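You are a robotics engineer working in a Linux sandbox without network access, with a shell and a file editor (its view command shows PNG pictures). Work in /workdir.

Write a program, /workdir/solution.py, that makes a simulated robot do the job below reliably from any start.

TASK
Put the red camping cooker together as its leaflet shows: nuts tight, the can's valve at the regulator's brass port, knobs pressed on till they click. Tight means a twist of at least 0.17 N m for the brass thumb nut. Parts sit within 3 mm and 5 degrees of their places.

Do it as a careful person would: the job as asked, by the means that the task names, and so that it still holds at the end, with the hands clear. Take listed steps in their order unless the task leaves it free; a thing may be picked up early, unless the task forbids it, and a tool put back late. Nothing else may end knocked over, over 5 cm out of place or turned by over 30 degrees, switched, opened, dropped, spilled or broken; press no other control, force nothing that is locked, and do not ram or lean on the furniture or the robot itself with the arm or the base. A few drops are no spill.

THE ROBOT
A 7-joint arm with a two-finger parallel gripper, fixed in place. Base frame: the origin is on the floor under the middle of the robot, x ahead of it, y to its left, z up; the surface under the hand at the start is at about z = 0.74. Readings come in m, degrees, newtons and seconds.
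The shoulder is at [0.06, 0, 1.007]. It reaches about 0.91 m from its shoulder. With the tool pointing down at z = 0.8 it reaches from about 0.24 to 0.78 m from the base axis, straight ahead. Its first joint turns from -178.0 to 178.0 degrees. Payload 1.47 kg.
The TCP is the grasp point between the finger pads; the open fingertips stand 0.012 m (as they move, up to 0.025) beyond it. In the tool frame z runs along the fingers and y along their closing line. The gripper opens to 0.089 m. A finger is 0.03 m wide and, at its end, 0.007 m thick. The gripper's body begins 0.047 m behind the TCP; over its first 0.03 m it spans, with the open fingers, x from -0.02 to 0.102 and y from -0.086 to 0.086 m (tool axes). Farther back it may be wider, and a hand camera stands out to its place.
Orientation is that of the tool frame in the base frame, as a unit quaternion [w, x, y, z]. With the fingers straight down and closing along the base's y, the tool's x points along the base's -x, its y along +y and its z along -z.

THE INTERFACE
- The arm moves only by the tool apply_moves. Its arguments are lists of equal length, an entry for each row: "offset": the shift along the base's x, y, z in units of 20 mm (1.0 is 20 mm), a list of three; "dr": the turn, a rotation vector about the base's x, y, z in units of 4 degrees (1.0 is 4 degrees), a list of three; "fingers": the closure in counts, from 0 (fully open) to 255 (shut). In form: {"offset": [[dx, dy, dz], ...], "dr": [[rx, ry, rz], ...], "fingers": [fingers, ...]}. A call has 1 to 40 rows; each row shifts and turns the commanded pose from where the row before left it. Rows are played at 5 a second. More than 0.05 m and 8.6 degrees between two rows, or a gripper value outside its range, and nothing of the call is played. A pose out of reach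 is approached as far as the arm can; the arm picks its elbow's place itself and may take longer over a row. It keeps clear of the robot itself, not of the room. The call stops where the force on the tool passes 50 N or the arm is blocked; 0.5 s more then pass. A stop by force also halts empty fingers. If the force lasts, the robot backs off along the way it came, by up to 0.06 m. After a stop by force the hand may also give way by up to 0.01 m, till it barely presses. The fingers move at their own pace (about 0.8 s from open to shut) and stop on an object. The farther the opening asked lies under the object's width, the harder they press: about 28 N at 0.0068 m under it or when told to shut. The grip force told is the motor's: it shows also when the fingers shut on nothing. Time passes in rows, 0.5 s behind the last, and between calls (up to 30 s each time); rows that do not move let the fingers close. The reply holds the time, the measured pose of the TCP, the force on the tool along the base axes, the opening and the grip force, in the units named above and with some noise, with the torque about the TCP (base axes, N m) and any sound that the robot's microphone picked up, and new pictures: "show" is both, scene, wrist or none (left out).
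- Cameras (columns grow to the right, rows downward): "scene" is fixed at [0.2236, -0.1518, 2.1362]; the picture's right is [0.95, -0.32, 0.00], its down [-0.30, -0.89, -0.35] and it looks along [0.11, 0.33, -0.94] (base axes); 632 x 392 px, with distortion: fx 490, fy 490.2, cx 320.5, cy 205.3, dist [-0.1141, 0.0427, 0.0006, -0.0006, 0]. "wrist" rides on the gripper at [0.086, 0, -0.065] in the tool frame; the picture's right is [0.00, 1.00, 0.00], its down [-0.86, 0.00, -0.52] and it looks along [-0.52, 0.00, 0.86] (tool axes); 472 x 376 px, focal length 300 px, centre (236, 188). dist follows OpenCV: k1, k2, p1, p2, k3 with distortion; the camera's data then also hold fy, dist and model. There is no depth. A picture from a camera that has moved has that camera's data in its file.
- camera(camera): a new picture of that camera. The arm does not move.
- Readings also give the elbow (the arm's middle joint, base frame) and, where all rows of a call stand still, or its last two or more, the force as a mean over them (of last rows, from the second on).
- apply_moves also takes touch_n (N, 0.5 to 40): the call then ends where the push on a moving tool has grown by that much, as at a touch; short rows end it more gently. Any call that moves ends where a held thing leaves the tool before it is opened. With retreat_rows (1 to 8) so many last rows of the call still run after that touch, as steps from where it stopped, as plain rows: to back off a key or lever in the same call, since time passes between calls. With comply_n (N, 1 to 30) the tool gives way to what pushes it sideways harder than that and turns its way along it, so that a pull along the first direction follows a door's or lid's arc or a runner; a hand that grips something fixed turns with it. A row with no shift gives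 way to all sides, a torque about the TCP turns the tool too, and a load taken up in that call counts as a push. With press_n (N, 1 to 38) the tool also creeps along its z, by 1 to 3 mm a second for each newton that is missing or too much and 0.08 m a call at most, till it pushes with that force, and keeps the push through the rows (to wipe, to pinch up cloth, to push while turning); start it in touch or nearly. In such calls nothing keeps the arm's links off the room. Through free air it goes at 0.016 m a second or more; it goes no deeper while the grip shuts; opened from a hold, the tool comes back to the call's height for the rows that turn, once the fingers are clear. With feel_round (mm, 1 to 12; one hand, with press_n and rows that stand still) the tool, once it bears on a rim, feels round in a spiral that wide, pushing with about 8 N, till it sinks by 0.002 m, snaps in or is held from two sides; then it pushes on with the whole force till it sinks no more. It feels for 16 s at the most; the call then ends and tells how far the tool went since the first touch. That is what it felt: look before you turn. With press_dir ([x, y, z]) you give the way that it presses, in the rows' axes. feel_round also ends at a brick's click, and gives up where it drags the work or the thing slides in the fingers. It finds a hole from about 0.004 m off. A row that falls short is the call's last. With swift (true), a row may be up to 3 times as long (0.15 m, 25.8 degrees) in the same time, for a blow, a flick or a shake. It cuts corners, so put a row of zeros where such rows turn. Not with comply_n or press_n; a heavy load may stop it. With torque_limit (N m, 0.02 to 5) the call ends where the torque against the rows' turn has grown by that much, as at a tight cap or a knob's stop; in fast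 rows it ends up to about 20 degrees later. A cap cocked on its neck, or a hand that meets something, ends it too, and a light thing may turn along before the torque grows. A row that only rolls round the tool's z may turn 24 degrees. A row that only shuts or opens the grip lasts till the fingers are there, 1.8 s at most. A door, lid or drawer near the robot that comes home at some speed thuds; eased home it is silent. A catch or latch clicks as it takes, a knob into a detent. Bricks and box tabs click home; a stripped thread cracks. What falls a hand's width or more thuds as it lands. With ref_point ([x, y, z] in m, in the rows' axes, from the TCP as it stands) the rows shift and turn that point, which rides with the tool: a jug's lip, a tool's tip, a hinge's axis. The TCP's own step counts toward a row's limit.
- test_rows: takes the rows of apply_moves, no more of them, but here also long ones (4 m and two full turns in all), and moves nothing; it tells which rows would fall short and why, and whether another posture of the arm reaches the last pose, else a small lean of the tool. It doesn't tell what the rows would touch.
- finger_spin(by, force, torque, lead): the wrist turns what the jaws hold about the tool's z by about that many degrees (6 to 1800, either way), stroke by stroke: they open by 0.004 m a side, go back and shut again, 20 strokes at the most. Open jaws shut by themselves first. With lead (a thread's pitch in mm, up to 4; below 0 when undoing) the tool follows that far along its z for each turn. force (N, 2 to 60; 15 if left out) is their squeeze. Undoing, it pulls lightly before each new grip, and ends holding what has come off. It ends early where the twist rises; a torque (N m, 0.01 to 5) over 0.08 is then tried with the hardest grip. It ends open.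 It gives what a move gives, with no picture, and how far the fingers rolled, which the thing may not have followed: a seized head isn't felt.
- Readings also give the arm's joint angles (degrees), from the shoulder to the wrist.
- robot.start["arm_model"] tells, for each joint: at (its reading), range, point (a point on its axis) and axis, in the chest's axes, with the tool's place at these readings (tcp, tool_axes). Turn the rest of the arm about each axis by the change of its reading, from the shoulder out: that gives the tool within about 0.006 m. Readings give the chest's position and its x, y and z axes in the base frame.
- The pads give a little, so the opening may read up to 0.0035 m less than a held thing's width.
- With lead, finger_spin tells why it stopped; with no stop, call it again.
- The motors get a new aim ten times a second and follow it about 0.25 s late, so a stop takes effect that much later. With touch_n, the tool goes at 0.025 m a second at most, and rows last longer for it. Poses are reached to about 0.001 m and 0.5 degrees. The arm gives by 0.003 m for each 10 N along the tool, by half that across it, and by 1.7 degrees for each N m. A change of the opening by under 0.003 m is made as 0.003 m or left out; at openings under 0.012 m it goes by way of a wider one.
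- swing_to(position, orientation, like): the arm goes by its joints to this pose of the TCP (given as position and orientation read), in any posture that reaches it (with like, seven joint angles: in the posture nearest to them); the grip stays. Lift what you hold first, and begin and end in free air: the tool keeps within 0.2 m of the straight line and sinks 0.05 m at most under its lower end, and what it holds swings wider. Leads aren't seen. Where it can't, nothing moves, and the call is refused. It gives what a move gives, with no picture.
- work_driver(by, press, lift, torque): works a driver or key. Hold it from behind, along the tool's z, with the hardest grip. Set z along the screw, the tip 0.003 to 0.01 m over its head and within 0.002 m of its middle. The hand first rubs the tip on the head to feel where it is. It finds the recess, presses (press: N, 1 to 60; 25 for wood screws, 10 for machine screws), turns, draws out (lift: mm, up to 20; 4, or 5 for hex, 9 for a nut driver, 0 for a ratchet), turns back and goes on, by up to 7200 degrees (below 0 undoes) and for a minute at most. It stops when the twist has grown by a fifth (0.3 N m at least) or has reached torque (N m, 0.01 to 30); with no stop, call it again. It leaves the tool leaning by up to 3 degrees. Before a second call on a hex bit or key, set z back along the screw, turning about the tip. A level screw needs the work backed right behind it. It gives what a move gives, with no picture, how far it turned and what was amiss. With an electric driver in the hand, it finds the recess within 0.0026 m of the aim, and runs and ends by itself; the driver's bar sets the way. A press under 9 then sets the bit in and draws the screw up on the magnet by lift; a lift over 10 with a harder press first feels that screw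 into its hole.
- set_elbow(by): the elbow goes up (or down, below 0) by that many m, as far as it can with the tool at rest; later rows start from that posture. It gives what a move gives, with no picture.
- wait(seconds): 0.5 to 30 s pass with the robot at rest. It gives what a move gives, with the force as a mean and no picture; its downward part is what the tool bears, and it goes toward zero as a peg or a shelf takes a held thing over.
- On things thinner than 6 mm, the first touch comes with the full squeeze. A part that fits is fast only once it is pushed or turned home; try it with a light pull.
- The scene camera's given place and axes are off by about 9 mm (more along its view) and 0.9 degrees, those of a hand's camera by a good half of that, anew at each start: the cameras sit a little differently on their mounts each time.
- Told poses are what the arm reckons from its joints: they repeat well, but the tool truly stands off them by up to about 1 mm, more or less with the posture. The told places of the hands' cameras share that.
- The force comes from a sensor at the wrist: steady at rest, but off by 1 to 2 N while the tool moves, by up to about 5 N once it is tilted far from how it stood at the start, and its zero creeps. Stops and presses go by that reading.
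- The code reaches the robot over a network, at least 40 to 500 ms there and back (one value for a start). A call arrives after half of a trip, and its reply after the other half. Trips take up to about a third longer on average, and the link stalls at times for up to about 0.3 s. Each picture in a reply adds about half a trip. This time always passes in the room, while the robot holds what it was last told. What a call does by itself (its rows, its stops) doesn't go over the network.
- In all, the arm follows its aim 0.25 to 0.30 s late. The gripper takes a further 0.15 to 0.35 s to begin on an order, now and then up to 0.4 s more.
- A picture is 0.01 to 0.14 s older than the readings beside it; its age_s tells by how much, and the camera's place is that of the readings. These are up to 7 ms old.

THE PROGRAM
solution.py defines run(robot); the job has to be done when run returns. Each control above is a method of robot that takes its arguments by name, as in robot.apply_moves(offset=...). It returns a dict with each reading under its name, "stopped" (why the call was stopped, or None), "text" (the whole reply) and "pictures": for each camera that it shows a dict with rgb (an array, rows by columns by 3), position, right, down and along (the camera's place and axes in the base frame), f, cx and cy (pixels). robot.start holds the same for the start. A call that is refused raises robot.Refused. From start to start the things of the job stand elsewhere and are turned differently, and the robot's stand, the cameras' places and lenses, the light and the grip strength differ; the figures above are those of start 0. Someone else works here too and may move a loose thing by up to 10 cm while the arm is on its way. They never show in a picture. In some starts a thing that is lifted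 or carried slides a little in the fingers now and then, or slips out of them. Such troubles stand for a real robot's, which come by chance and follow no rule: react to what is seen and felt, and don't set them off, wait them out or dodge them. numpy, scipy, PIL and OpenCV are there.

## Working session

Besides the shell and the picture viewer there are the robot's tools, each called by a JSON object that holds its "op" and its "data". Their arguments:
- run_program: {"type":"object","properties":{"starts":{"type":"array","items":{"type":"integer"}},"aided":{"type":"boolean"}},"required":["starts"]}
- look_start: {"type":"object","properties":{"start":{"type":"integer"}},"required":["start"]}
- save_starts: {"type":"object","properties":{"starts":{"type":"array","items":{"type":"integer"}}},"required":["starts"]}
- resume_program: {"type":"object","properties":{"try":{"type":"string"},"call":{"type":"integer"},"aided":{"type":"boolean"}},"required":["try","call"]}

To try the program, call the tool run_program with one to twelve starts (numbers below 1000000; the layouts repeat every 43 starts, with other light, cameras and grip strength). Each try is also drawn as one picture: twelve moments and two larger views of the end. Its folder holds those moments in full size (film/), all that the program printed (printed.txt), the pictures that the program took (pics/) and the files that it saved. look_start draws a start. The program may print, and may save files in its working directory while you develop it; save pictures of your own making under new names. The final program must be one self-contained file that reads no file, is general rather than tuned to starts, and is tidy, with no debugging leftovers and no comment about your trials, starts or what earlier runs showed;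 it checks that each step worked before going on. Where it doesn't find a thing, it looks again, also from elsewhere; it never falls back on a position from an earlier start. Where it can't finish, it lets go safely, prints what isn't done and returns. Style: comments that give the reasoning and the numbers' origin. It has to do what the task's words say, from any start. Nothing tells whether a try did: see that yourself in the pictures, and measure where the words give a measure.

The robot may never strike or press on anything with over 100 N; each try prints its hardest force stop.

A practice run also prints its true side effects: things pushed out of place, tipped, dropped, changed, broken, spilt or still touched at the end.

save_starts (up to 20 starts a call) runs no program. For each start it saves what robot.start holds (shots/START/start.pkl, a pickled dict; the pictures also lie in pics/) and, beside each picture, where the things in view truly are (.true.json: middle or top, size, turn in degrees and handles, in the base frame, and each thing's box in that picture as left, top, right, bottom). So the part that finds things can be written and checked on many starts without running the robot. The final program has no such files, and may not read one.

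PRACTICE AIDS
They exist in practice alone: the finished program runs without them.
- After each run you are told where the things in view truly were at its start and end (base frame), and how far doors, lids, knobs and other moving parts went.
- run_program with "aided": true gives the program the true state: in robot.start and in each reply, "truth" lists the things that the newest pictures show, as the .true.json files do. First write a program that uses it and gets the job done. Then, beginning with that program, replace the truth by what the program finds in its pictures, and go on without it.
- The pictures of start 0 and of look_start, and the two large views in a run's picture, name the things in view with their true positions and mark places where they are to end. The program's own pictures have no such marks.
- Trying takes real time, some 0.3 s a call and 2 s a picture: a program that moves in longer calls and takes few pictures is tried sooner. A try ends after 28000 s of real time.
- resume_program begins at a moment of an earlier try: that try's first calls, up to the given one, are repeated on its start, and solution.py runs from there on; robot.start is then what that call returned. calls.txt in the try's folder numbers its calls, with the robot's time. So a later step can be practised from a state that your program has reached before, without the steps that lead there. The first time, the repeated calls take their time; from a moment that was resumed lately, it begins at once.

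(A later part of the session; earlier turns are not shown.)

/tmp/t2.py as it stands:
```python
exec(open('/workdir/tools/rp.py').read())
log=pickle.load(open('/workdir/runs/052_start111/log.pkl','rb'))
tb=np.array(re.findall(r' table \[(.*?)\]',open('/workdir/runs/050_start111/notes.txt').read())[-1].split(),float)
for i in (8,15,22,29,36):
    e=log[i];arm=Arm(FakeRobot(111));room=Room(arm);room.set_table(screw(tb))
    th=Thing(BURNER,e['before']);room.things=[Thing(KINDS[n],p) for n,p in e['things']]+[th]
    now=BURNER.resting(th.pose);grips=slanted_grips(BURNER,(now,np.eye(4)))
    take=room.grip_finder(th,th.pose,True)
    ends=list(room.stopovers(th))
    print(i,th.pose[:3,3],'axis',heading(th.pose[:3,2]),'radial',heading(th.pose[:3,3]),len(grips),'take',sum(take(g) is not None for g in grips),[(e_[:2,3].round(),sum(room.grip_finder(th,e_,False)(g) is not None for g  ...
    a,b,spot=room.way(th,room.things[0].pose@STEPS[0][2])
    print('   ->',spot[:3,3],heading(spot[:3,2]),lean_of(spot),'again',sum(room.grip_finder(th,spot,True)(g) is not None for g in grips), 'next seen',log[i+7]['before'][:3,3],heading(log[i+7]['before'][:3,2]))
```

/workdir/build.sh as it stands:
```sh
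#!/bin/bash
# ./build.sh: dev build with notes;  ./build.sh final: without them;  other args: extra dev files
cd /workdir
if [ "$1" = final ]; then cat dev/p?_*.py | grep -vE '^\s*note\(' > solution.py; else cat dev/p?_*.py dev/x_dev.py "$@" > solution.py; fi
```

```bash
cd /workdir; cat dev/p3_parts.py; cat dev/p0_head.py dev/p1_geom.py
```

```text
# ---------------------------------------------------------------- the things
# Each frame lies in the middle of the thing's underside, z up.  The cooker's x runs to the
# right and its y to the rear as seen from the knobs.

TABLE = 740.0                           # as the task states it
TABLE_X, TABLE_Y = 450.0, 350.0         # half its width and depth
DECK = 76.0                             # top of the cooker's body
JET = (-45.0, 17.0)
STUD_TOP, STUD_X = 89.0, 73.0           # the studs stand either side of the jet
STEM_TOP, STEM_Y = 86.0, -96.0
STEM_X = {"orange spark button": -100.0, "blue lock knob": 20.0, "black gas knob": 100.0}
BAY_X, BAY_Y, BAY_FLOOR = 99.5, 20.5, 9.0
POCKET_Y, POCKET_FLOOR = -51.0, 12.0
PLATE = 3.0                             # thickness of the drip plate
SOCKET_R, SOCKET_TOP = 80.0, 17.0
DIAGONALS = (45, 135, 225, 315)
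PORT_Y, PORT_Z = 17.0, 34.0             # the face of the regulator's brass port
CAN_R, CAN_HALF = 25.35, 68.5
ALONG_Y = turn("x", -90)                # lays a drum's axis along y
PAGE = shift(0, 0, 9) @ turn("x", 60)   # the leaflet's face, which leans back


def cooker_shape():
    s = Shape(3.0)
    s.block(-145, 145, -118, 118, 4, DECK, edges="top")
    s.block(-101, 11, -39, 73, BAY_FLOOR, DECK, sign=-1, edges="top")
    # The bay's outer walls are so thin that their inner edges would be confused with the outer.
    s.block(57, 142, -74, 115, BAY_FLOOR, DECK, sign=-1, edges="")
    s.line((57, -74, DECK), (57, 115, DECK))
    s.line((57, -74, DECK), (142, -74, DECK))
    s.spacing = 1.5
    s.drum(18, BAY_FLOOR, 30, shift(*JET, 0), edges="top")
    s.drum(7.8, 30, 48, shift(*JET, 0), edges="side")
    for x in (-STUD_X, STUD_X):
        s.drum(2.9, DECK, STUD_TOP, shift(JET[0] + x, JET[1], 0), edges="side")
    for x in STEM_X.values():
        s.drum(2.9, DECK, STEM_TOP, shift(x, STEM_Y, 0), edges="side")
    for x, y in itertools.product((-27.5, 27.5), (15, 80)):     # the tips of the can's cradles
        s.block(-3.5, 3.5, -5, 5, BAY_FLOOR, 34.5, shift(BAY_X + x, y, 0), edges="top")
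    return s


def burner_shape():
    s = Shape()
    s.drum(16, 0, 41.5, edges="foot side")
    s.drum(27, 41.5, 54.3)
    s.drum(20.5, 47.3, 54.3, sign=-1, edges="foot")
    s.circle(21.6, 54.3)
    s.drum(8.3, 0, 47.3, sign=-1)
    return s


def stud_holes_shape():
    s = Shape(1.0)
    for x in (-STUD_X, STUD_X):
        s.drum(4.1, 0, PLATE, shift(x, 0, 0), sign=-1, edges="top")
    return s


def plate_shape():
    s = Shape(2.5)
    s.block(-88, 88, -88, 88, 0, PLATE, edges="top")
    s.drum(42, PLATE, 15.2, edges="top foot")
    s.drum(39, 0, 15.2, sign=-1, edges="top")
    s.include(stud_holes_shape(), np.eye(4))
    for angle in DIAGONALS:
        s.block(SOCKET_R - 16.5, SOCKET_R + 16.5, -6.4, 6.4, PLATE, SOCKET_TOP, turn("z", angle))
    return s


def nut_shape():
    s = Shape(1.2)
    s.drum(7.6, 0, 9.3, edges="foot side")
    s.drum(12.2, 9.3, 22)
    s.drum(3, 0, 22, sign=-1)
    return s


def flame_ring_shape():
    s = Shape()
    s.drum(19.5, 0, 7.2, edges="foot side")
    s.drum(26, 7.2, 19.2)
    s.drum(12, 0, 19.2, sign=-1, edges="foot")
    s.circle(13, 19.2)
    return s


def burner_top_shape():
    s = Shape()
    s.drum(11.5, 0, 7, edges="foot side")
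    s.drum(28, 7, 15)
    s.drum(10, 15, 16.7, edges="")                              # its dome
    return s


def guard_shape():
    s = Shape(3.0)
    s.drum(46, 0, 28)
    s.drum(43, 0, 28, sign=-1)
    return s


def pan_arm_shape():
    """The frame is under the foot; the nose points along -x."""
    s = Shape(1.2)
    s.block(-12, 12, -2, 2, 0, 40, edges="")
    s.block(-43, 8, -2, 2, 37, 44, edges="")
    s.block(-27, -12, -2, 2, 33.5, 37, edges="")
    profile = [(-12, 0), (12, 0), (12, 40), (8, 44), (-43, 44), (-43, 37), (-12, 30)]
    for y in (-2, 2):
        s.loop([(x, y, z) for x, z in profile])
    for x, z in profile[:-1]:
        s.line((x, -2, z), (x, 2, z))
    return s


def regulator_shape():
    s = Shape(1.5)
    s.block(-18, 18, -13, 13, 0, 54)
    s.drum(11, 13, PORT_Y, shift(0, 0, PORT_Z) @ ALONG_Y, edges="top side")
    s.loop([(-9, -8, 54), (9, -8, 54), (0, 9.5, 54)])           # the arrow points to the port
    return s


def can_shape():
    """The can lies along y with its valve at -y, as it does in the cooker."""
    s = Shape(2.5)
    axis = shift(0, 0, CAN_R) @ ALONG_Y
    s.drum(CAN_R, -42.5, 63.4, axis)
    for y in (-19, 53):                                         # borders of the label
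        s.circle(CAN_R, y, axis)
    s.drum(14, -62.5, -42.5, axis, edges="foot")
    s.drum(3.5, -CAN_HALF, -62.5, axis, edges="")
    return s


def cover_shape():
    s = Shape(3.0)
    s.block(-41, 41, -93, 93, 0, 8, edges="")                   # the lip that enters the bay
    s.block(-45, 45, -97, 97, 8, 10.2, edges="top")
    s.spacing = 1.5
    s.block(-6, 6, -29, 29, 10.2, 26)
    return s


def knob_shape(r, height):
    s = Shape(1.2)
    s.drum(r, 0, height - 2)                                    # the top 2 mm are bevelled
    s.drum(r - 2, height - 2, height, edges="")
    return s


def leaflet_shape():
    """An A3 board, ruled into three rows; the frame is under the middle of its foot."""
    s = Shape(6.0)
    s.block(-210, 210, 0, 297, -4, 0, PAGE, edges="top")
    for y in (7, 93, 180, 266):
        s.line((-200, y, 0), (200, y, 0), PAGE)
    return s


def table_shape():
    """The frame's x runs to the right and its y away from the robot."""
    s = Shape(12.0)
    s.rectangle(-TABLE_X, TABLE_X, -TABLE_Y, TABLE_Y, 0)
    return s


def board_shape(half_x, y0, y1, height, sockets=()):
    s = Shape(3.0)
    s.block(-half_x, half_x, y0, y1, 0, height, edges="top")
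    for socket in sockets:
        s.block(-16, 16, -6.4, 6.4, 0, 13, socket, edges="")
    return s


ROUND = [turn("z", a) for a in range(0, 360, 15)]
HALF_TURN = [np.eye(4), turn("z", 180)]
ROLLED = [shift(0, 0, CAN_R) @ turn("y", a) @ shift(0, 0, -CAN_R) for a in span(36, 6)]


@dataclass(frozen=True)
class Hold:
    width: float                # the opening while the thing is held
    tips: tuple                 # the point between the fingertips
    jaws: tuple = (0,)          # headings of the tool's x at which the jaws fit it
    lying: float = 0.0          # the lean of the thing in which those headings count


@dataclass(eq=False)
class Kind:
    name: str
    shape: Shape
    colour: str = "any"
    holds: list = field(default_factory=list)                   # the best first
    alike: list = field(default_factory=lambda: [np.eye(4)])    # turns that leave it the same
    entry: float = 0.0          # how far it slides into its place
    proud: float = 2.5          # if it stops this near its place, it is in and may be let go
    stand: float = 0.0          # height of its underside over the table while it waits
    falls: list = field(default_factory=list)                   # turns in which it can lie after a fall
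    pinches: list = field(default_factory=list)                 # holds for then, by the middle of the contact

    @property
    def middle(self):
        return (self.shape.points.min(0) + self.shape.points.max(0)) / 2

    def ground(self, pose):
        return carry(pose, self.shape.skin)[:, 2].min()

    def lying(self, fall):
        """Its pose when it lies so turned, with its middle over the origin."""
        return shift(*-carry(fall, self.middle)[:2], -self.ground(fall)) @ fall

    def rests(self, fallen):
        """Its poses over the origin as it waits, and also as it may lie if it has fallen."""
        return [shift(0, 0, z) for z in {0, self.stand}] + [self.lying(fall) for fall in self.falls if fallen]

    def resting(self, pose):
        """The way of standing or lying that is nearest to this pose."""
        return max([np.eye(4), *map(self.lying, self.falls)], key=lambda rest: rest[2, :3] @ pose[2, :3])

    def is_round(self, pose):
        return self.alike is ROUND and lean_of(pose) < 30


def round_part(name, shape, colour, width, tips, pinch, entry, proud=2.5, leans=(90,)):
    """A round part; leans are those at which it lies.  Rolled against something, only its ends are free."""
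    height = shape.box[1, 2]
    ends = [Hold(height, (0, 0, height / 2), (90, 270), lean) for lean in leans]
    return Kind(name, shape, colour, [Hold(width, (0, 0, tips))], ROUND, entry, proud,
                falls=[turn("y", lean) for lean in (*leans, 180)], pinches=[Hold(width, (0, 0, pinch), (0, 180))] + ends)


COOKER = Kind("red camping cooker", cooker_shape(), "red")
# On its side the burner lies on the rims of its foot and its flange; so may a nut.
BURNER = round_part("burner body", burner_shape(), "grey", 54, 36, 48, 20, 5, (75,))
DRIP_PLATE = Kind("steel drip plate", plate_shape(), "grey", [Hold(84, (0, 0, 4.5), tuple(range(0, 180, 15)))],
                  HALF_TURN, 13, 4)
NUT = round_part("brass thumb nut", nut_shape(), "brass", 24.4, 8, 15, 10, 7.5, (90, 64))
FLAME_RING = round_part("brass flame ring", flame_ring_shape(), "brass", 52, 8.5, 13, 7)
BURNER_TOP = round_part("black burner top", burner_top_shape(), "black", 56, 4, 11, 7)
# The guard is wider than the jaws open, so it is taken by its wall; the flat inner finger
# bridges the wall's curve by 2.7 mm.
GUARD = Kind("wind guard ring", guard_shape(), "grey", [Hold(5.7, (0, 43.1, 17), (0, 180))], ROUND, 12, 7)
# A pan arm falls flat or onto its nose.  Flat, it is pinched across its foot, between socket and nose.
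PAN_ARM = Kind("black pan arm", pan_arm_shape(), "black", [Hold(4, (-5, 0, 22), (0, 180))], entry=14, proud=9, stand=12,
               falls=[turn("x", 90), turn("x", -90), turn("y", -50)],
               pinches=[Hold(4, (-2, 0, 30), (0, 180)), Hold(24, (0, 0, 25), (90, 270))])
# Fallen onto its port, the regulator lies level or with its foot on the table.
REGULATOR = Kind("gas regulator", regulator_shape(), "grey",
                 [Hold(36, (0, 0, 34), (90, 270)), Hold(30, (0, 2, 25), (0, 180))], entry=6,
                 falls=[turn("x", 90), turn("x", -90), turn("x", -80), turn("y", 90), turn("y", -90)],
                 pinches=[Hold(36, (0, 0, 32), (90, 270)), Hold(30, (0, 2, 32), (0, 180))])
CAN = Kind("slim butane can", can_shape(), "orange",
           [Hold(2 * CAN_R, (0, y, CAN_R - 4), (90, 270)) for y in (16, 28)], ROLLED, 12, 5, stand=6)
COVER = Kind("red bay cover", cover_shape(), "red", [Hold(13.5, (0, 0, 12.5), (90, 270))], HALF_TURN, 8)
ORANGE = round_part("orange spark button", knob_shape(11, 17), "orange", 22, 5, 11, 10, 5)
BLUE = round_part("blue lock knob", knob_shape(13.2, 24), "blue", 26.4, 6, 14, 10, 5)
BLACK = round_part("black gas knob", knob_shape(16.7, 20), "black", 33.4, 6, 11, 10, 5)
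KNOBS = (ORANGE, BLUE, BLACK)
LEAFLET = Kind("leaflet", leaflet_shape())
TABLE_TOP = Kind("table", table_shape())
SLOTS = [shift(15.5, y, PAN_ARM.stand) for y in (-63, -21, 21, 63)]     # the pan arms in their holder
RACK = Kind("pan arm holder", board_shape(35.5, -85, 85, PAN_ARM.stand, SLOTS), "wood")
CAN_REST = Kind("can rest", board_shape(35, -48, 64, 14), "wood")

# The leaflet's steps: what goes where, in the frame of the thing that takes it.  As it is drawn there,
# the can's valve ends 3 mm before the regulator's port and at its height.
STEPS = [(BURNER, COOKER, shift(*JET, 30)),
         (DRIP_PLATE, COOKER, shift(*JET, DECK)),
         *[(NUT, COOKER, shift(JET[0] + x, JET[1], DECK + PLATE)) for x in (-STUD_X, STUD_X)],
         (FLAME_RING, COOKER, shift(*JET, 77.3)),
         (BURNER_TOP, COOKER, shift(*JET, 89.5)),
         (GUARD, DRIP_PLATE, shift(0, 0, PLATE)),
         *[(PAN_ARM, DRIP_PLATE, turn("z", a) @ shift(SOCKET_R, 0, PLATE)) for a in DIAGONALS],
         (REGULATOR, COOKER, shift(BAY_X, POCKET_Y, POCKET_FLOOR)),
         (CAN, COOKER, shift(BAY_X, POCKET_Y + PORT_Y + 3 + CAN_HALF, POCKET_FLOOR + PORT_Z - CAN_R)),
         (COVER, COOKER, shift(BAY_X, BAY_Y, DECK - 8)),
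         *[(knob, COOKER, shift(STEM_X[knob.name], STEM_Y, DECK)) for knob in KNOBS]]


@dataclass(eq=False)
class Thing:
    kind: Kind
    pose: np.ndarray
    mounted: bool = False
    lost: bool = False          # it is no longer known to be at its pose
    tried: list = field(default_factory=list)       # poses of the hand on it so far; a retry prefers others
"""Assemble the red camping cooker in the order of its leaflet.

Lengths are in mm and angles in degrees; metres appear only where the robot is spoken to.
Poses are 4x4 matrices.  The dimensions of the things were measured on calibrated close-up
pictures; where the things stand is found anew from the cameras each time.
"""
import itertools
from dataclasses import dataclass, field
from functools import cache, cached_property, partial

import cv2
import numpy as np
from scipy.spatial import cKDTree
from scipy.spatial.transform import Rotation


# ---------------------------------------------------------------- geometry

inverse = np.linalg.inv


def turn(axis, degrees):
    """4x4 rotation about 'x', 'y' or 'z'."""
    c, s = np.cos(np.radians(degrees)), np.sin(np.radians(degrees))
    i, j = {"x": (1, 2), "y": (2, 0), "z": (0, 1)}[axis]
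    m = np.eye(4)
    m[i, i], m[i, j], m[j, i], m[j, j] = c, -s, s, c
    return m


def shift(x, y=None, z=None):
    m = np.eye(4)
    m[:3, 3] = x if y is None else (x, y, z)
    return m


def upright(x, y, z, yaw=0.0):
    return shift(x, y, z) @ turn("z", yaw)


def screw(six):
    """Pose from a shift (mm) and a rotation vector (degrees)."""
    m = shift(six[:3])
    m[:3, :3] = cv2.Rodrigues(np.radians(np.asarray(six[3:], float)))[0]
    return m


def unscrew(pose):
    return np.r_[pose[:3, 3], Rotation.from_matrix(pose[:3, :3]).as_rotvec(degrees=True)]


def carry(pose, points):
    return np.asarray(points, float) @ pose[:3, :3].T + pose[:3, 3]


def wrap(degrees, period=360.0):
    return (degrees + period / 2) % period - period / 2


def heading(vector):
    return float(np.degrees(np.arctan2(vector[1], vector[0])))


def lean_of(pose):
    """Angle between the pose's z axis and the vertical, whichever way up."""
    return float(np.degrees(np.arccos(min(1.0, abs(pose[2, 2])))))


def raised(pose, by):
    return shift(0, 0, by) @ pose


def span(reach, step):
    """Values from -reach to reach, step apart, with 0 among them."""
    n = int(reach / step)
    return np.arange(-n, n + 1) * float(step)
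```

```bash
cd /workdir; cat dev/p4_vision.py dev/p5_arm.py; cat tools/rp.py; cat tools/cases.py; cat /tmp/t1.py
```

```text
# ---------------------------------------------------------------- seeing

# Middle and half width of the hue, least and most saturation, and most value of each colour.
COLOURS = {"red": (0, 14, 0.5, 1, 9), "orange": (22, 11, 0.55, 1, 9), "brass": (45, 15, 0.35, 1, 9),
           "wood": (36, 14, 0.2, 0.8, 9), "blue": (220, 25, 0.4, 1, 9), "black": (0, 180, 0, 0.6, 0.4),
           "grey": (0, 180, 0, 0.3, 9), "any": (0, 180, 0, 9, 9)}


def sample(image, uv):
    uv = uv.astype(np.float32)
    return cv2.remap(image, uv[..., 0], uv[..., 1], cv2.INTER_LINEAR)


def edge_field(image, floor=None):
    """Per pixel (cos, sin) of twice the edge normal's angle: length 1 on an edge, 0 off it.

    Doubling the angle makes light-on-dark and dark-on-light the same, which matters because
    the metal parts are now darker, now brighter than the table.  Also gives the floor, the
    squared contrast that counts as half an edge.
    """
    gx, gy = cv2.Sobel(image, -1, 1, 0, scale=1 / 8), cv2.Sobel(image, -1, 0, 1, scale=1 / 8)
    xx, yy, xy = (gx * gx).sum(2), (gy * gy).sum(2), (gx * gy).sum(2)
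    floor = floor or 12.0 + 6.0 * float(np.median(xx + yy))     # well above the picture's grain
    return np.dstack([xx - yy, 2 * xy]) / (xx + yy + floor)[..., None], floor


def camera_pose(picture):
    pose = shift(1000 * np.array(picture["position"]))
    axes = np.array([picture["right"], picture["down"], picture["along"]]).T
    pose[:3, :3] = Rotation.from_matrix(axes).as_matrix()
    return pose


class View:
    """A pinhole picture, the pose of its camera, and the fingers that stand in it."""

    def __init__(self, picture, pose, tool=None, gap=None):
        rgb = picture["rgb"]
        self.f, self.centre = picture["f"], np.array([picture["cx"], picture["cy"]])
        if "dist" in picture:
            lens = np.array([[self.f, 0, picture["cx"]], [0, picture["fy"], picture["cy"]], [0, 0, 1]])
            plain = lens.copy()
            plain[1, 1] = self.f
            rgb = cv2.undistort(rgb, lens, np.asarray(picture["dist"], float), None, plain)
        self.image = cv2.GaussianBlur(rgb.astype(np.float32), (0, 0), 0.7)
        self.field, self.floor = edge_field(self.image)
        self.pose, self.tool, self.gap = pose, tool, gap

    @cached_property
    def hsv(self):
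        """Hue, saturation and value, balanced so that the brightest pale surface is white."""
        pixels = self.image[::4, ::4].reshape(-1, 3)
        darkest = pixels.min(1)
        low, high = np.percentile(darkest, (75, 95))
        white = np.median(pixels[(darkest >= low) & (darkest <= high)], axis=0)
        return cv2.cvtColor(self.image / white, cv2.COLOR_RGB2HSV)

    def painted(self, colour):
        hue, saturation, value = self.hsv.transpose(2, 0, 1)
        middle, width, least, most, brightest = COLOURS[colour]
        return ((np.abs(wrap(hue - middle)) <= width) & (saturation >= least) & (saturation <= most)
                & (value <= brightest))

    def on_level(self, uv, z):
        """Where the rays of these pixels meet the height z."""
        rays = np.c_[(uv - self.centre) / self.f, np.ones(len(uv))] @ self.pose[:3, :3].T
        return self.pose[:3, 3] + rays * (z - self.pose[2, 3]) / np.minimum(rays[:, 2:], -1e-3)

    def project(self, points):
        p = carry(inverse(self.pose), points)
        return self.centre + self.f * p[..., :2] / np.maximum(p[..., 2:], 1.0)

    def shows(self, points, blockers=()):
        """Which points lie in the picture, hidden neither by the fingers nor by the blockers."""
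        uv = self.project(points)
        seen = ((uv > 3) & (uv < np.array(self.image.shape[1::-1]) - 4)).all(1)
        fingers = [] if self.tool is None else [(finger_shape(round(self.gap)), self.tool)]
        for shape, pose in list(blockers) + fingers:
            back = inverse(pose)
            seen[seen] = ~shape.hides(carry(back, points[seen]), carry(back, self.pose[:3, 3]))
        return seen

    def edges(self, shape, pose, blockers=()):
        """The shape's edges that this view should show, in the shape's frame."""
        points, tangents = shape.edges(carry(inverse(pose), self.pose[:3, 3]))
        seen = self.shows(carry(pose, points), blockers)
        return points[seen], tangents[seen]

    def normals(self, points, tangents):
        """Pixels of edge points (base frame) and the edges' unit normals in the picture."""
        uv = self.project(points)
        along = self.project(points + 0.2 * tangents) - uv
        along /= np.linalg.norm(along, axis=-1, keepdims=True) + 1e-9
        return uv, along[..., ::-1] * (-1, 1)

    def match(self, points, tangents, pose, reach):
        """Look up to reach pixels to either side of each edge point for the picture's own edge.

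        Gives its offset, its weight, the point in camera axes, and how the predicted offset
        grows as that point moves.
        """
        world = carry(pose, points)
        uv, normal = self.normals(world, tangents @ pose[:3, :3].T)
        steps = span(reach + 1, 0.5)
        profile = sample(self.image, uv[:, None] + normal[:, None] * steps[:, None])
        slope = np.linalg.norm(profile[:, 2:] - profile[:, :-2], axis=2)
        before, peak, after, steps = slope[:, :-2], slope[:, 1:-1], slope[:, 2:], steps[2:-2]
        merit = np.sqrt(peak) * ((peak >= before) & (peak > after)) * np.exp(-(steps / reach) ** 2)
        best = np.arange(len(uv)), merit.argmax(1)
        bend = np.minimum(before[best] - 2 * peak[best] + after[best], -1e-6)
        offset = steps[best[1]] + np.clip(0.25 * (before[best] - after[best]) / bend, -0.25, 0.25)
        weight = (merit[best] > 0) * peak[best] ** 2 / (peak[best] ** 2 + 60)
        p = carry(inverse(self.pose), world)
        gain = np.c_[normal, -(normal * p[:, :2]).sum(1) / p[:, 2]] * self.f / p[:, 2:]
        return offset, weight, p, gain


def sweep(views, shape, poses, blockers=()):
    """Mean agreement (-1 to 1) of the pictures' edges with the shape at each of the poses.

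    The poses lie close together, so the edges in sight are those of the middle one.
    """
    poses = np.asarray(poses)
    total, count = np.zeros(len(poses)), 8      # so that a few edges that agree by chance count little
    for view in views:
        points, tangents = view.edges(shape, poses[len(poses) // 2], blockers)
        skip = len(points) // 250 + 1
        points, tangents = points[::skip], tangents[::skip]
        if len(points) == 0:
            continue
        for start in range(0, len(poses), 1000):
            some = poses[start:start + 1000]
            turns = some[:, :3, :3].transpose(0, 2, 1)
            uv, n = view.normals(points @ turns + some[:, None, :3, 3], tangents @ turns)
            seen = sample(view.field, uv)
            agree = seen[..., 0] * (n[..., 0] ** 2 - n[..., 1] ** 2) + seen[..., 1] * 2 * n[..., 0] * n[..., 1]
            total[start:start + 1000] += agree.sum(1)
        count += len(points)
    return total / count


def best_of(views, shape, poses, blockers=()):
    """The middle one of the poses, unless another agrees clearly better with the views."""
    scores = sweep(views, shape, poses, blockers)
    scores[len(poses) // 2] += 0.1
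    return poses[scores.argmax()]


def nearby(pose, reach, step, yaws=(0,)):
    """Poses on a level grid round the given one, which comes in the middle of the list."""
    return np.array([shift(x, y, 0) @ shift(pose[:3, 3]) @ turn("z", a) @ shift(-pose[:3, 3]) @ pose
                     for a in yaws for x in span(reach, step) for y in span(reach, step)])


def twist_rows(points, gain):
    """Rows of a Jacobian for a small shift (mm) and turn (degrees) of the points' frame."""
    return np.c_[gain, np.radians(np.cross(points, gain))]


def fit(views, shape, pose, spread, blockers=(), frame=None, reaches=(3, 2, 1.5, 1.5)):
    """Move the pose until the shape's edges lie on those in the views (robust Gauss-Newton).

    spread is how far it may be off in each of the six freedoms of frame, which by default has
    the base's axes and lies at the thing.  Also gives the share of its edges that were found.
    """
    frame = shift(pose[:3, 3]) if frame is None else frame
    stiffness = np.diag(1 / np.maximum(spread, 1e-4) ** 2)
    edges = [(view, *view.edges(shape, pose, blockers)) for view in views]
    edges = [e for e in edges if len(e[1])]
    change, fitted, found = np.zeros(6), pose, [0.0]
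    for reach in reaches if edges else ():
        normal, pull, found = stiffness.copy(), -stiffness @ change, []
        for view, points, tangents in edges:
            offset, weight, _, gain = view.match(points, tangents, fitted, reach)
            found.extend((weight > 0.25) & (np.abs(offset) < 0.9))
            weight = weight / (1 + (3 * offset / reach) ** 2)
            rows = twist_rows(carry(inverse(frame) @ fitted, points), gain @ view.pose[:3, :3].T @ frame[:3, :3])
            normal += rows.T @ (rows * weight[:, None])
            pull += rows.T @ (weight * offset)
        change = change + np.linalg.solve(normal, pull)
        fitted = frame @ screw(change) @ inverse(frame) @ pose
    return fitted, float(np.mean(found))


def level(xy, yaw=0.0, z=0.0):
    """The spread of a thing that stands flat."""
    return np.array([xy, xy, z, 0, 0, yaw])


def sharpen(views, kind, pose, reach, blockers=()):
    """From a pose within reach mm to the fitted one; also gives how well the edges agree there."""
    spins = not kind.is_round(pose)
    while reach > 1:
        step = max(1.0, reach / 4)
        poses = nearby(pose, reach, step, np.degrees(span(reach, step) / kind.shape.radius) if spins else (0,))
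        pose, reach = poses[sweep(views, kind.shape, poses, blockers).argmax()], step
    pose, _ = fit(views, kind.shape, pose, level(2, 2 * spins), blockers)
    return pose, float(sweep(views, kind.shape, [pose], blockers)[0])


def calibrate(views, mount, pose):
    """Fit the hand camera's mount and the cooker's pose together to views from several sides.

    Turning the hand turns the mount's error with it while the cooker stays, which tells the two
    apart.  The first rounds go by where each view alone sees the cooker, up to 25 mm off; the
    others by the edges themselves.  Also gives the share of the edges that were found.
    """
    sighted = []
    for view in views:
        poses = nearby(pose, 26, 2, (-1.5, 0, 1.5))
        own = poses[sweep([view], COOKER.shape, poses).argmax()]
        own, _ = fit([view], COOKER.shape, own, np.array([3, 3, 8, 1, 1, 1]), reaches=(8, 6, 5, 4, 3, 2, 1.5))
        sighted.append(inverse(view.pose) @ own)
    # The spreads are the stated error of the mount, and those of a cooker flat on the table.
    stiffness = np.diag(1 / np.array([6, 6, 6, 0.7, 0.7, 0.7, 20, 20, 3, 1e-4, 1e-4, 5]) ** 2)
    change, start = np.zeros(12), (mount, pose)
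    for stage, reach in enumerate((40, 15, 6, 4, 3, 2, 1.5, 1.5)):
        normal, pull, found = stiffness.copy(), -stiffness @ change, []
        for view, own in zip(views, sighted):
            points, tangents = view.edges(COOKER.shape, pose)
            if len(points):
                offset, weight, p, gain = view.match(points, tangents, pose, reach)
                if stage < 3:
                    offset, weight = (gain * (carry(own, points) - p)).sum(1), np.ones(len(p))
                found.extend((weight > 0.25) & (np.abs(offset) < 0.9))
                weight = weight / (1 + (3 * offset / reach) ** 2)
                rows = np.c_[-twist_rows(p, gain), twist_rows(points, gain @ view.pose[:3, :3].T @ pose[:3, :3])]
                normal += rows.T @ (rows * weight[:, None])
                pull += rows.T @ (weight * offset)
        change += np.linalg.solve(normal, pull)
        mount, pose = start[0] @ screw(change[:6]), start[1] @ screw(change[6:])
        for view in views:
            view.pose = view.tool @ mount
    return mount, pose, float(np.mean(found))


# ---------------------------------------------------------------- the hand and the arm

OPEN = 88.8
DOWN = turn("x", 180)
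MOUNT = shift(86, 0, -65) @ turn("y", -31.11) @ turn("z", 90)    # the hand camera as it is stated
# Narrower than the joints' ranges: with its elbow stretched to under 50 degrees the arm is so
# near its reach that it misses poses by centimetres, and behind it stands its own mast.
LOWEST = np.array([-170, -32, -170, 50, -165, -85, -168])
HIGHEST = np.array([170, 110, 170, 175, 165, 165, 168])


class Trouble(Exception):
    """A step did not work out."""


class NoWay(Trouble):
    """A pose is out of reach or the way to it is blocked."""


class Stuck(Trouble):
    """A step did not work out, and doing it again would not help."""


def tip_depth(gap):
    """How far the fingertips stand beyond the TCP: they swing on links 55 mm long."""
    return float(np.sqrt(55 ** 2 - (gap / 2 - 8.9) ** 2) - 30)


@cache
def hand_boxes(gap):
    """Boxes (low corner, high corner) round the hand, in the tool frame."""
    g, t = gap / 2, tip_depth(gap)
    finger = [((-16, g, t - 45), (16, g + 6.5, t)),             # pad
              ((-14, g, t - 45), (14, g + 12, t - 16)),         # rib
              ((-17, g, t - 62), (17, g + 24, t - 39)),         # knuckle
              ((-20, g, -90), (20, g + 42, t - 58))]            # links
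    other = [((x0, -y1, z0), (x1, -y0, z1)) for (x0, y0, z0), (x1, y1, z1) in finger]
    body = [((-20, -g, -80), (20, g, -47)), ((-54, -62, -150), (54, 62, -78)),
            ((66, -22, -90), (104, 22, -47)), ((30, -12, -150), (90, 12, -80))]
    return np.array(finger + other + body, float)


@cache
def finger_shape(gap):
    """The fingers as they hide things from the hand camera, with a rim of 1 mm for their blur."""
    s = Shape()
    for (x0, y0, z0), (x1, y1, z1) in hand_boxes(gap)[[0, 1, 2, 4, 5, 6]]:
        s.block(x0 - 1, x1 + 1, y0 - 0.5, y1 + 0.5, z0, z1 + 1, edges="")
    return s


class Arm:
    """The robot's controls in mm and 4x4 poses, and its kinematics."""

    def __init__(self, robot):
        self.robot = robot
        model, chest = robot.start["arm_model"], np.array(robot.start["chest position"])
        self.rest = np.array(model["at"])
        self.pivots = 1000 * (np.array(model["point"]) + chest)
        self.axes = np.array(model["axis"]) / np.linalg.norm(model["axis"], axis=1, keepdims=True)
        self.rest_tool = shift(1000 * (np.array(model["tcp"]) + chest))
        self.rest_tool[:3, :3] = Rotation.from_matrix(np.array(model["tool_axes"]).T).as_matrix()
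        self.mount = MOUNT
        self.opening = OPEN
        self.clicked = False
        self.read(robot.start)

    def forward(self, joints):
        """Tool poses, joint pivots and joint axes for rows of joint angles."""
        turns = self.axes * np.radians(joints - self.rest)[..., None]
        turns = Rotation.from_rotvec(turns.reshape(-1, 3)).as_matrix().reshape(-1, 7, 3, 3)
        link = np.tile(np.eye(4), (len(joints), 1, 1))
        step, pivots, axes = link.copy(), [], []
        for i in range(7):
            pivots.append(link[:, :3, :3] @ self.pivots[i] + link[:, :3, 3])
            axes.append(link[:, :3, :3] @ self.axes[i])
            step[:, :3, :3], step[:, :3, 3] = turns[:, i], self.pivots[i] - turns[:, i] @ self.pivots[i]
            link = link @ step
        return link @ self.rest_tool, np.stack(pivots, 1), np.stack(axes, 1)

    def solve(self, poses, swivel=0.0):
        """Elbow-up joint angles for tool poses, with the third joint held at swivel.

        Also gives the degrees left to the nearest joint limit, below 0 where out of reach.
        """
        poses, free = np.asarray(poses), [0, 1, 3, 4, 5, 6]
        wrist = poses[:, :3, 3] - 250 * poses[:, :3, 2] - self.pivots[0]
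        joints = np.tile([0, 10, swivel, 100, 0, 80, 0.0], (len(poses), 1))
        joints[:, 0] = np.degrees(np.arctan2(wrist[:, 1], wrist[:, 0])) - 0.8 * swivel
        joints[:, 6] = joints[:, 0] - np.degrees(np.arctan2(poses[:, 0, 1], -poses[:, 1, 1]))
        for _ in range(16):
            tool, pivots, axes = self.forward(joints)
            twist = Rotation.from_matrix(poses[:, :3, :3] @ tool[:, :3, :3].transpose(0, 2, 1)).as_rotvec()
            error = np.c_[poses[:, :3, 3] - tool[:, :3, 3], 300 * twist]
            rows = np.concatenate([np.cross(axes, tool[:, None, :3, 3] - pivots), 300 * axes], 2)[:, free]
            step = np.degrees(np.linalg.solve(rows @ rows.transpose(0, 2, 1) + 100 * np.eye(6),
                                              rows @ error[..., None])[..., 0])
            joints[:, free] += step * np.minimum(1, 25 / (np.abs(step).max(1, keepdims=True) + 1e-9))
        joints = wrap(joints)
        margin = np.minimum(joints - LOWEST, HIGHEST - joints).min(1)
        return joints, np.where(np.linalg.norm(error, axis=1) < 0.5, margin, -99.0)

    def read(self, reply):
        self.reply = reply
        self.tool = shift(1000 * np.array(reply["position"]))
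        self.tool[:3, :3] = Rotation.from_quat(np.roll(reply["orientation"], -1)).as_matrix()
        self.joints = np.array(reply["joint angles"], float)
        self.gap = 1000 * reply["finger_gap"]
        self.force = np.array(reply.get("mean force", reply["wrist_force"]), float)
        self.clicked |= "snap" in str(reply.get("heard"))
        note("heard", reply.get("heard"))
        return reply["stopped"]

    def move(self, goal=None, step=25.0, still=0, **options):
        """Go straight to the goal in rows of at most step mm; tells why it stopped, if it did."""
        goal = self.tool if goal is None else goal
        way = goal[:3, 3] - self.tool[:3, 3]
        twist = Rotation.from_matrix(goal[:3, :3] @ self.tool[:3, :3].T).as_rotvec(degrees=True)
        n = int(min(40 - still, max(1, np.ceil(np.linalg.norm(way) / step), np.ceil(np.linalg.norm(twist) / 6))))
        closure = round(float(np.clip(255 * (1 - self.opening / OPEN), 0, 255)))
        return self.read(self.robot.apply_moves(
            offset=[(way / n / 20).tolist()] * n + [[0, 0, 0]] * still,
            dr=[(twist / n / 4).tolist()] * n + [[0, 0, 0]] * still,
            fingers=[closure] * (n + still), **options))

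    def swing(self, joints, splits=3):
        """Go by the joints.  A swing that strays or sinks too far for the robot is made in two halves."""
        pose = self.forward(joints[None])[0][0]
        try:
            stopped = self.read(self.robot.swing_to(
                position=(pose[:3, 3] / 1000).tolist(), like=joints.tolist(),
                orientation=np.roll(Rotation.from_matrix(pose[:3, :3]).as_quat(), 1).tolist()))
        except self.robot.Refused as refusal:
            note("refused", splits, self.joints, joints)
            if not splits:
                raise NoWay(f"the arm refused a swing: {refusal}") from refusal
            self.swing((self.joints + joints) / 2, splits - 1)
            self.swing(joints, splits - 1)
        else:
            if stopped:
                raise Trouble(f"a swing was stopped: {stopped}")

    def fingers(self, opening):
        self.opening = opening
        self.move(still=2)

    def look(self):
        """A view from the hand camera.  Its stated axes are finer than the tool's quaternion."""
        picture = self.robot.camera(camera="wrist")["pictures"]["wrist"]
        tool = self.tool.copy()
        tool[:3, :3] = camera_pose(picture)[:3, :3] @ MOUNT[:3, :3].T
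        return View(picture, tool @ self.mount, tool, self.gap)
exec(open('/workdir/tools/dv.py').read());exec(open('/workdir/dev/x_dev.py').read())
import re
def rebuild(run,start,i):
    d=f'/workdir/runs/{run:03d}_start{start}'
    log=pickle.load(open(d+'/log.pkl','rb'));e=log[i]
    txt=open(d+'/notes.txt').read()
    tb=np.array(re.search(r' table \[(.*?)\]',txt)[1].split(),float)
    arm=Arm(FakeRobot(start%43));room=Room(arm);room.set_table(screw(tb))
    room.things=[Thing(KINDS[n],p) for n,p in e['things']]
    th=Thing(KINDS[e['name']],e['pose'])
    if th.kind is COOKER: room.things.insert(0,th)
    else: room.things.append(th)
    arm.tool=e['tool'];arm.gap=e['gap']
    return room,th,e
import json
from PIL import Image
def picview(run,start,n,e,gap=88.8):
    d=f'/workdir/runs/{run:03d}_start{start}/pics/{n:03d}_wrist'
    p=json.load(open(d+'.json'));p['rgb']=np.array(Image.open(d+'.png').convert('RGB'))
    tool=camera_pose(p)@inverse(MOUNT)
    return View(p,tool@inverse(e['tool'])@e['cam'],tool,gap)
def scout(room):
    s=Scout.__new__(Scout);s.room,s.arm,s.cooker,s.held=room,room.arm,[t for t in room.things if t.kind is COOKER][0],None
    return s
def say(*a): print(*a)
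"offline cases of fallen things: CASES = list of (tag, kind, things, views, area, table, truth entry)"
exec(open('/workdir/tools/rp.py').read())
def mk(v):
    im,pose,tool,gap,f=v
    w=View(dict(rgb=im,f=f,cx=236.,cy=188.),pose,tool,gap);w.image=im.astype('f');w.field,w.floor=edge_field(w.image);return w
KINDS['junk']=Kind('junk',NUT.shape)
def true_of(kind,things,truth,near):
    c=[t for t in truth if t['name']==kind.name]
    c=[t for t in c if not any(o.kind is kind and not o.lost and np.linalg.norm(carry(o.pose,MID[kind])-1000*np.array(t['centre']))<9 for o in things)]
    return min(c,key=lambda t:np.linalg.norm(1000*np.array(t['centre'])-near)) if c else None
def cases():
    out=[]
    for run,start,i,pics,kind in ((50,100,121,(615,620,625),PAN_ARM),(50,111,4,(83,89,95),BURNER)):
        room,th,e=rebuild(run,start,i) if i<0 else (None,None,None)
        log=pickle.load(open(f'/workdir/runs/{run:03d}_start{start}/log.pkl','rb'));e=log[i];prev=log[i-1]
        tb=np.array(re.search(r' table \[(.*?)\]',open(f'/workdir/runs/{run:03d}_start{start}/notes.txt').read())[1].split(),float)
        things=[Thing(KINDS[n],p) for n,p in prev['things']]+[Thing(kind,e['pose'],lost=True)]
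        things[0].mounted=True
        views=[picview(run,start,n,e) for n in pics]
        tr=dict(centre=[0.513,0.153,0.751],tilt=51) if start==100 else dict(centre=[0.364,0.689,0.777],tilt=144)
        out.append((f'{run}_{start}',kind,things,views,(shift(*e['pose'][:2,3],TABLE),(200,200)),screw(tb),tr))
    for f in sorted(glob.glob('/workdir/runs/*/seen.pkl')):
        for j,s in enumerate(pickle.load(open(f,'rb'))):
            kind=KINDS[s['kind']]
            if not s['views'] or kind is RACK or not kind.falls: continue
            things=[Thing(KINDS[n],p,m,l) for n,p,m,l in s['things']]
            tr=true_of(kind,things,s['truth'],s['area'][0][:3,3])
            if tr is None or np.abs(1000*np.array(tr['centre'][:2])-s['area'][0][:2,3]).max()>185 or tr['centre'][2]<0.7: continue
            out.append((f.split('/')[-2].replace('_start','_')[1:]+f'#{j}',kind,things,s['views'],s['area'],s['table'],tr))
    return out
def vw(c): return [v if isinstance(v,View) else mk(v) for v in c[3]]
exec(open('/workdir/tools/cases.py').read())
C=[c for c in cases() if c[6]['centre'][2]<0.778 and not (c[1] is PAN_ARM and c[6]['centre'][2]>0.77)]; print(len(C))
part=int(sys.argv[1]); G=[]
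for c in C[part::2]:
    tag,kind,things,_,area,table,tr=c; views=vw(c)
    plan=Plan(views,area[0],*area[1],[t for t in things if t.kind in (COOKER,LEAFLET)])
    known=[t for t in things if not (t.lost or t.kind is CAN_REST)]
    fits=[sighting(plan,kind,rest,known) for rest in kind.rests(True)]
    err=[np.linalg.norm(carry(p,MID[kind])-1000*np.array(tr['centre'])) for p,m in fits]
    b=int(np.argmax([m for _,m in fits]))
    tints=[tint(views,kind,p,hiding(known,p)) for p,m in fits]
    if err[b]>4 or fits[b][1]<0.4: print(tag,kind.name,'tilt',tr.get('tilt'),'z',tr['centre'][2],'BAD' if err[b]>15 else '',[(round(e),round(m,2),round(t,2)) for e,(_,m),t in zip(err,fits,tints)],flush=True)
    else: G.append((kind.name,round(tints[b],2)))
for n in sorted({g[0] for g in G}): print(n,sorted(g[1] for g in G if g[0]==n))
```

```bash
cd /workdir; ./build.sh; time python3 /tmp/t2.py; cat tools/dv.py; cat dev/x_dev.py
```

```text
8 [393.4 612.  754.5] axis 57.46734151839528 radial 57.26626922544145 78 take 0 [(array([408., 634.]), 59), (array([366., 535.]), 66), (array([253., 393.]), 68), (array([579.,  69.]), 68)]
   -> [385.5 648.2 755.5] -32.73674460964697 75.0 again 10 next seen [387.9 653.  754.6] -31.441691972724858
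15 [387.9 653.  754.6] axis -31.441691972724858 radial 59.28452832493356 78 take 9 [(array([408., 634.]), 59), (array([366., 535.]), 66), (array([253., 393.]), 68), (array([579.,  69.]), 68)]
   -> [385.5 648.2 755.5] -32.73674460964697 75.0 again 10 next seen [384.5 640.6 755.5] -23.314236503388113
22 [384.5 640.6 755.5] axis -23.314236503388113 radial 59.0284693300179 78 take 7 [(array([408., 634.]), 59), (array([366., 535.]), 66), (array([253., 393.]), 68), (array([579.,  69.]), 68)]
   -> [385.5 648.2 755.5] -32.73674460964697 75.0 again 10 next seen [388.1 650.2 754.5] -34.41887276544043
29 [388.1 650.2 754.5] axis -34.41887276544043 radial 59.16711044100591 78 take 7 [(array([408., 634.]), 59), (array([366., 535.]), 66), (array([253., 393.]), 68), (array([579.,  69.]), 68)]
   -> [385.5 648.2 755.5] -32.73674460964697 75.0 again 10 next seen [387.1 650.5 754.5] -26.519628317233725
36 [387.1 650.5 754.5] axis -26.519628317233725 radial 59.24645743955495 78 take 9 [(array([408., 634.]), 59), (array([366., 535.]), 66), (array([253., 393.]), 68), (array([579.,  69.]), 68)]
   -> [385.5 648.2 755.5] -32.73674460964697 75.0 again 10 next seen [387.7 651.6 754.4] -33.201388276188126
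import sys,pickle,time,glob,json;sys.path.insert(0,'/workdir/tools')
from lg import grid,zoom
import os
for _f in sorted(glob.glob('/workdir/dev/p?_*.py')): exec(compile(open(_f).read(),_f,'exec'))
class FakeRobot:
    def __init__(s,n): s.start=pickle.load(open(f'/workdir/shots/{n}/start.pkl','rb'))
def oview(o,mount):
    p=o['pictures']['wrist'];tool=shift(1000*np.array(o['position']));tool[:3,:3]=camera_pose(p)[:3,:3]@MOUNT[:3,:3].T
    v=View(p,tool@mount,tool,1000*o['finger_gap']);v.tag=o.get('tag');return v
def over(v,items,size=None,blockers=()):
    "items: (shape,pose[,colour]); size: crop around first item to this many px"
    box=[0,0,v.image.shape[1],v.image.shape[0]];s=1
    if size:
        uv=v.project(carry(items[0][1],items[0][0].points));c=(uv.min(0)+uv.max(0))/2;h=(uv.max(0)-uv.min(0)).max()/2*1.15+10;s=size/(2*h);box=[c[0]-h,c[1]-h,c[0]+h,c[1]+h]
    M=np.array([[s,0,-box[0]*s],[0,s,-box[1]*s]],float)
    im=cv2.warpAffine(v.image,M,(int((box[2]-box[0])*s),int((box[3]-box[1])*s)),flags=cv2.INTER_CUBIC).clip(0,255).astype('u1')
    for it in items:
        P,_=v.edges(it[0],it[1],blockers)
        for u in (v.project(carry(it[1],P))-box[:2])*s:
            cv2.circle(im,(int(u[0]*16),int(u[1]*16)),12,it[2] if len(it)>2 else (0,255,255),-1,cv2.LINE_AA,4)
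    return im
np.set_printoptions(precision=2,suppress=True,linewidth=160)


# ---- development only
import pickle, time
np.set_printoptions(precision=1, suppress=True, linewidth=200)
LOG, JOB, TRUTH = [], [], [[]]
def say(*a):
    with open('notes.txt', 'a') as f: print(*a, file=f)
KINDS = {k.name: k for k in (COOKER, BURNER, DRIP_PLATE, NUT, FLAME_RING, BURNER_TOP, GUARD, PAN_ARM, REGULATOR, CAN, COVER, ORANGE, BLUE, BLACK, LEAFLET, RACK, CAN_REST)}
MID = {COOKER: (0, 0, 44.5), BURNER: (0, 0, 27.1), DRIP_PLATE: (0, 0, 8.5), NUT: (0, 0, 11), FLAME_RING: (0, 0, 9.6), BURNER_TOP: (0, 0, 8.5), GUARD: (0, 0, 14), PAN_ARM: (-15.5, 0, 22),
       REGULATOR: (0, 2, 27), CAN: (0, 0, CAN_R), COVER: (0, 0, 13), ORANGE: (0, 0, 8.5), BLUE: (0, 0, 12), BLACK: (0, 0, 10)}
def vs_truth(kind, pose):
    c = [t for t in TRUTH[0] if t['name'] == kind.name]
    if not c or kind not in MID: return ''
    m = carry(pose, MID[kind]); t = min(c, key=lambda t: np.linalg.norm(1000 * np.array(t['centre']) - m))
    return f"T{1000 * np.array(t['centre']) - m} tilt{t.get('tilt')}/{lean_of(pose):.0f}" + ('' if kind.alike is ROUND else f" yaw{wrap(t['yaw'] - heading(pose[:3, 0]), 180):.0f}")
def note(what, *a):
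    if what == "job":
        JOB.append(a[0]); robot = a[0].robot; cam = robot.camera
        def camera(**k):
            r = cam(**k); TRUTH[0] = r.get('truth') or []; return r
        try: robot.camera = camera
        except Exception as e: say('no spy', e)
        return
    if what == "heard" and not a[0]: return
    if what == "views":
        pickle.dump(dict(views=[(v.image.clip(0, 255).astype('u1'), v.pose, v.tool, v.gap, v.f) for v in a[0]], table=JOB[0].room.table, cooker=JOB[0].cooker.pose, truth=TRUTH[0]), open('views.pkl', 'wb')); return
    if what == "arm in hand":
        f, v = a
        if f.held.kind is not PAN_ARM: return
        what, a = "held", (f.held, v.tool @ f.grip, 0, [v], ())
    if what == "grip":
        f = a[0]; v = f.arm.look(); what, a = "held", (f.held, v.tool @ f.grip, 0, [v], ())
    if what == "DROPPED":
        f, th = a; v = f.arm.look(); LOG.append(dict(what='drop', name=th.kind.name, before=th.pose, pose=th.pose, found=0, rgb=v.image.clip(0, 255).astype('u1'), cam=v.pose, tool=v.tool, gap=v.gap, truth=TRUTH[0], things=[]))
        a = (th.kind.name, th.pose[:3, 3], vs_truth(th.kind, th.pose)); save_log()
    t = f"t={JOB[0].arm.reply['t']:.0f}" if JOB else ''
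    if what == "end": say(t, 'cpu', time.process_time()); save_log()
    elif what in ("found", "inspected"): say(f"  {what} {a[0].name} {a[1][:3, 3]} m={a[2]:.2f}", vs_truth(a[0], a[1]), *a[3:])
    elif what in ("refit", "held"):
        thing, pose, found, views, blockers = a[:5]
        d = np.r_[pose[:3, 3] - thing.pose[:3, 3], unscrew(pose @ inverse(thing.pose))[3:]]
        say(f"  [{len(LOG)}] {t} {what} {thing.kind.name} d={d} f={found:.2f} gap={JOB[0].arm.gap:.1f}", vs_truth(thing.kind, pose), *(f'{x:.2f}' if np.isscalar(x) else x for x in a[5:]))
        v = views[-1]
        LOG.append(dict(what=what, name=thing.kind.name, before=thing.pose.copy(), pose=pose.copy(), found=found, rgb=v.image.clip(0, 255).astype('u1'), cam=v.pose, tool=v.tool, gap=v.gap, truth=TRUTH[0],
                        things=[(t.kind.name, t.pose.copy()) for t in JOB[0].room.things if t is not thing]))
    else:
        say(" ", t, what, *(f'{x:.2f}' if isinstance(x, float) else x for x in a))
def save_log():
    pickle.dump(LOG, open("log.pkl", "wb"))
real	2m7.346s
user	2m3.665s
sys	0m3.719s
```

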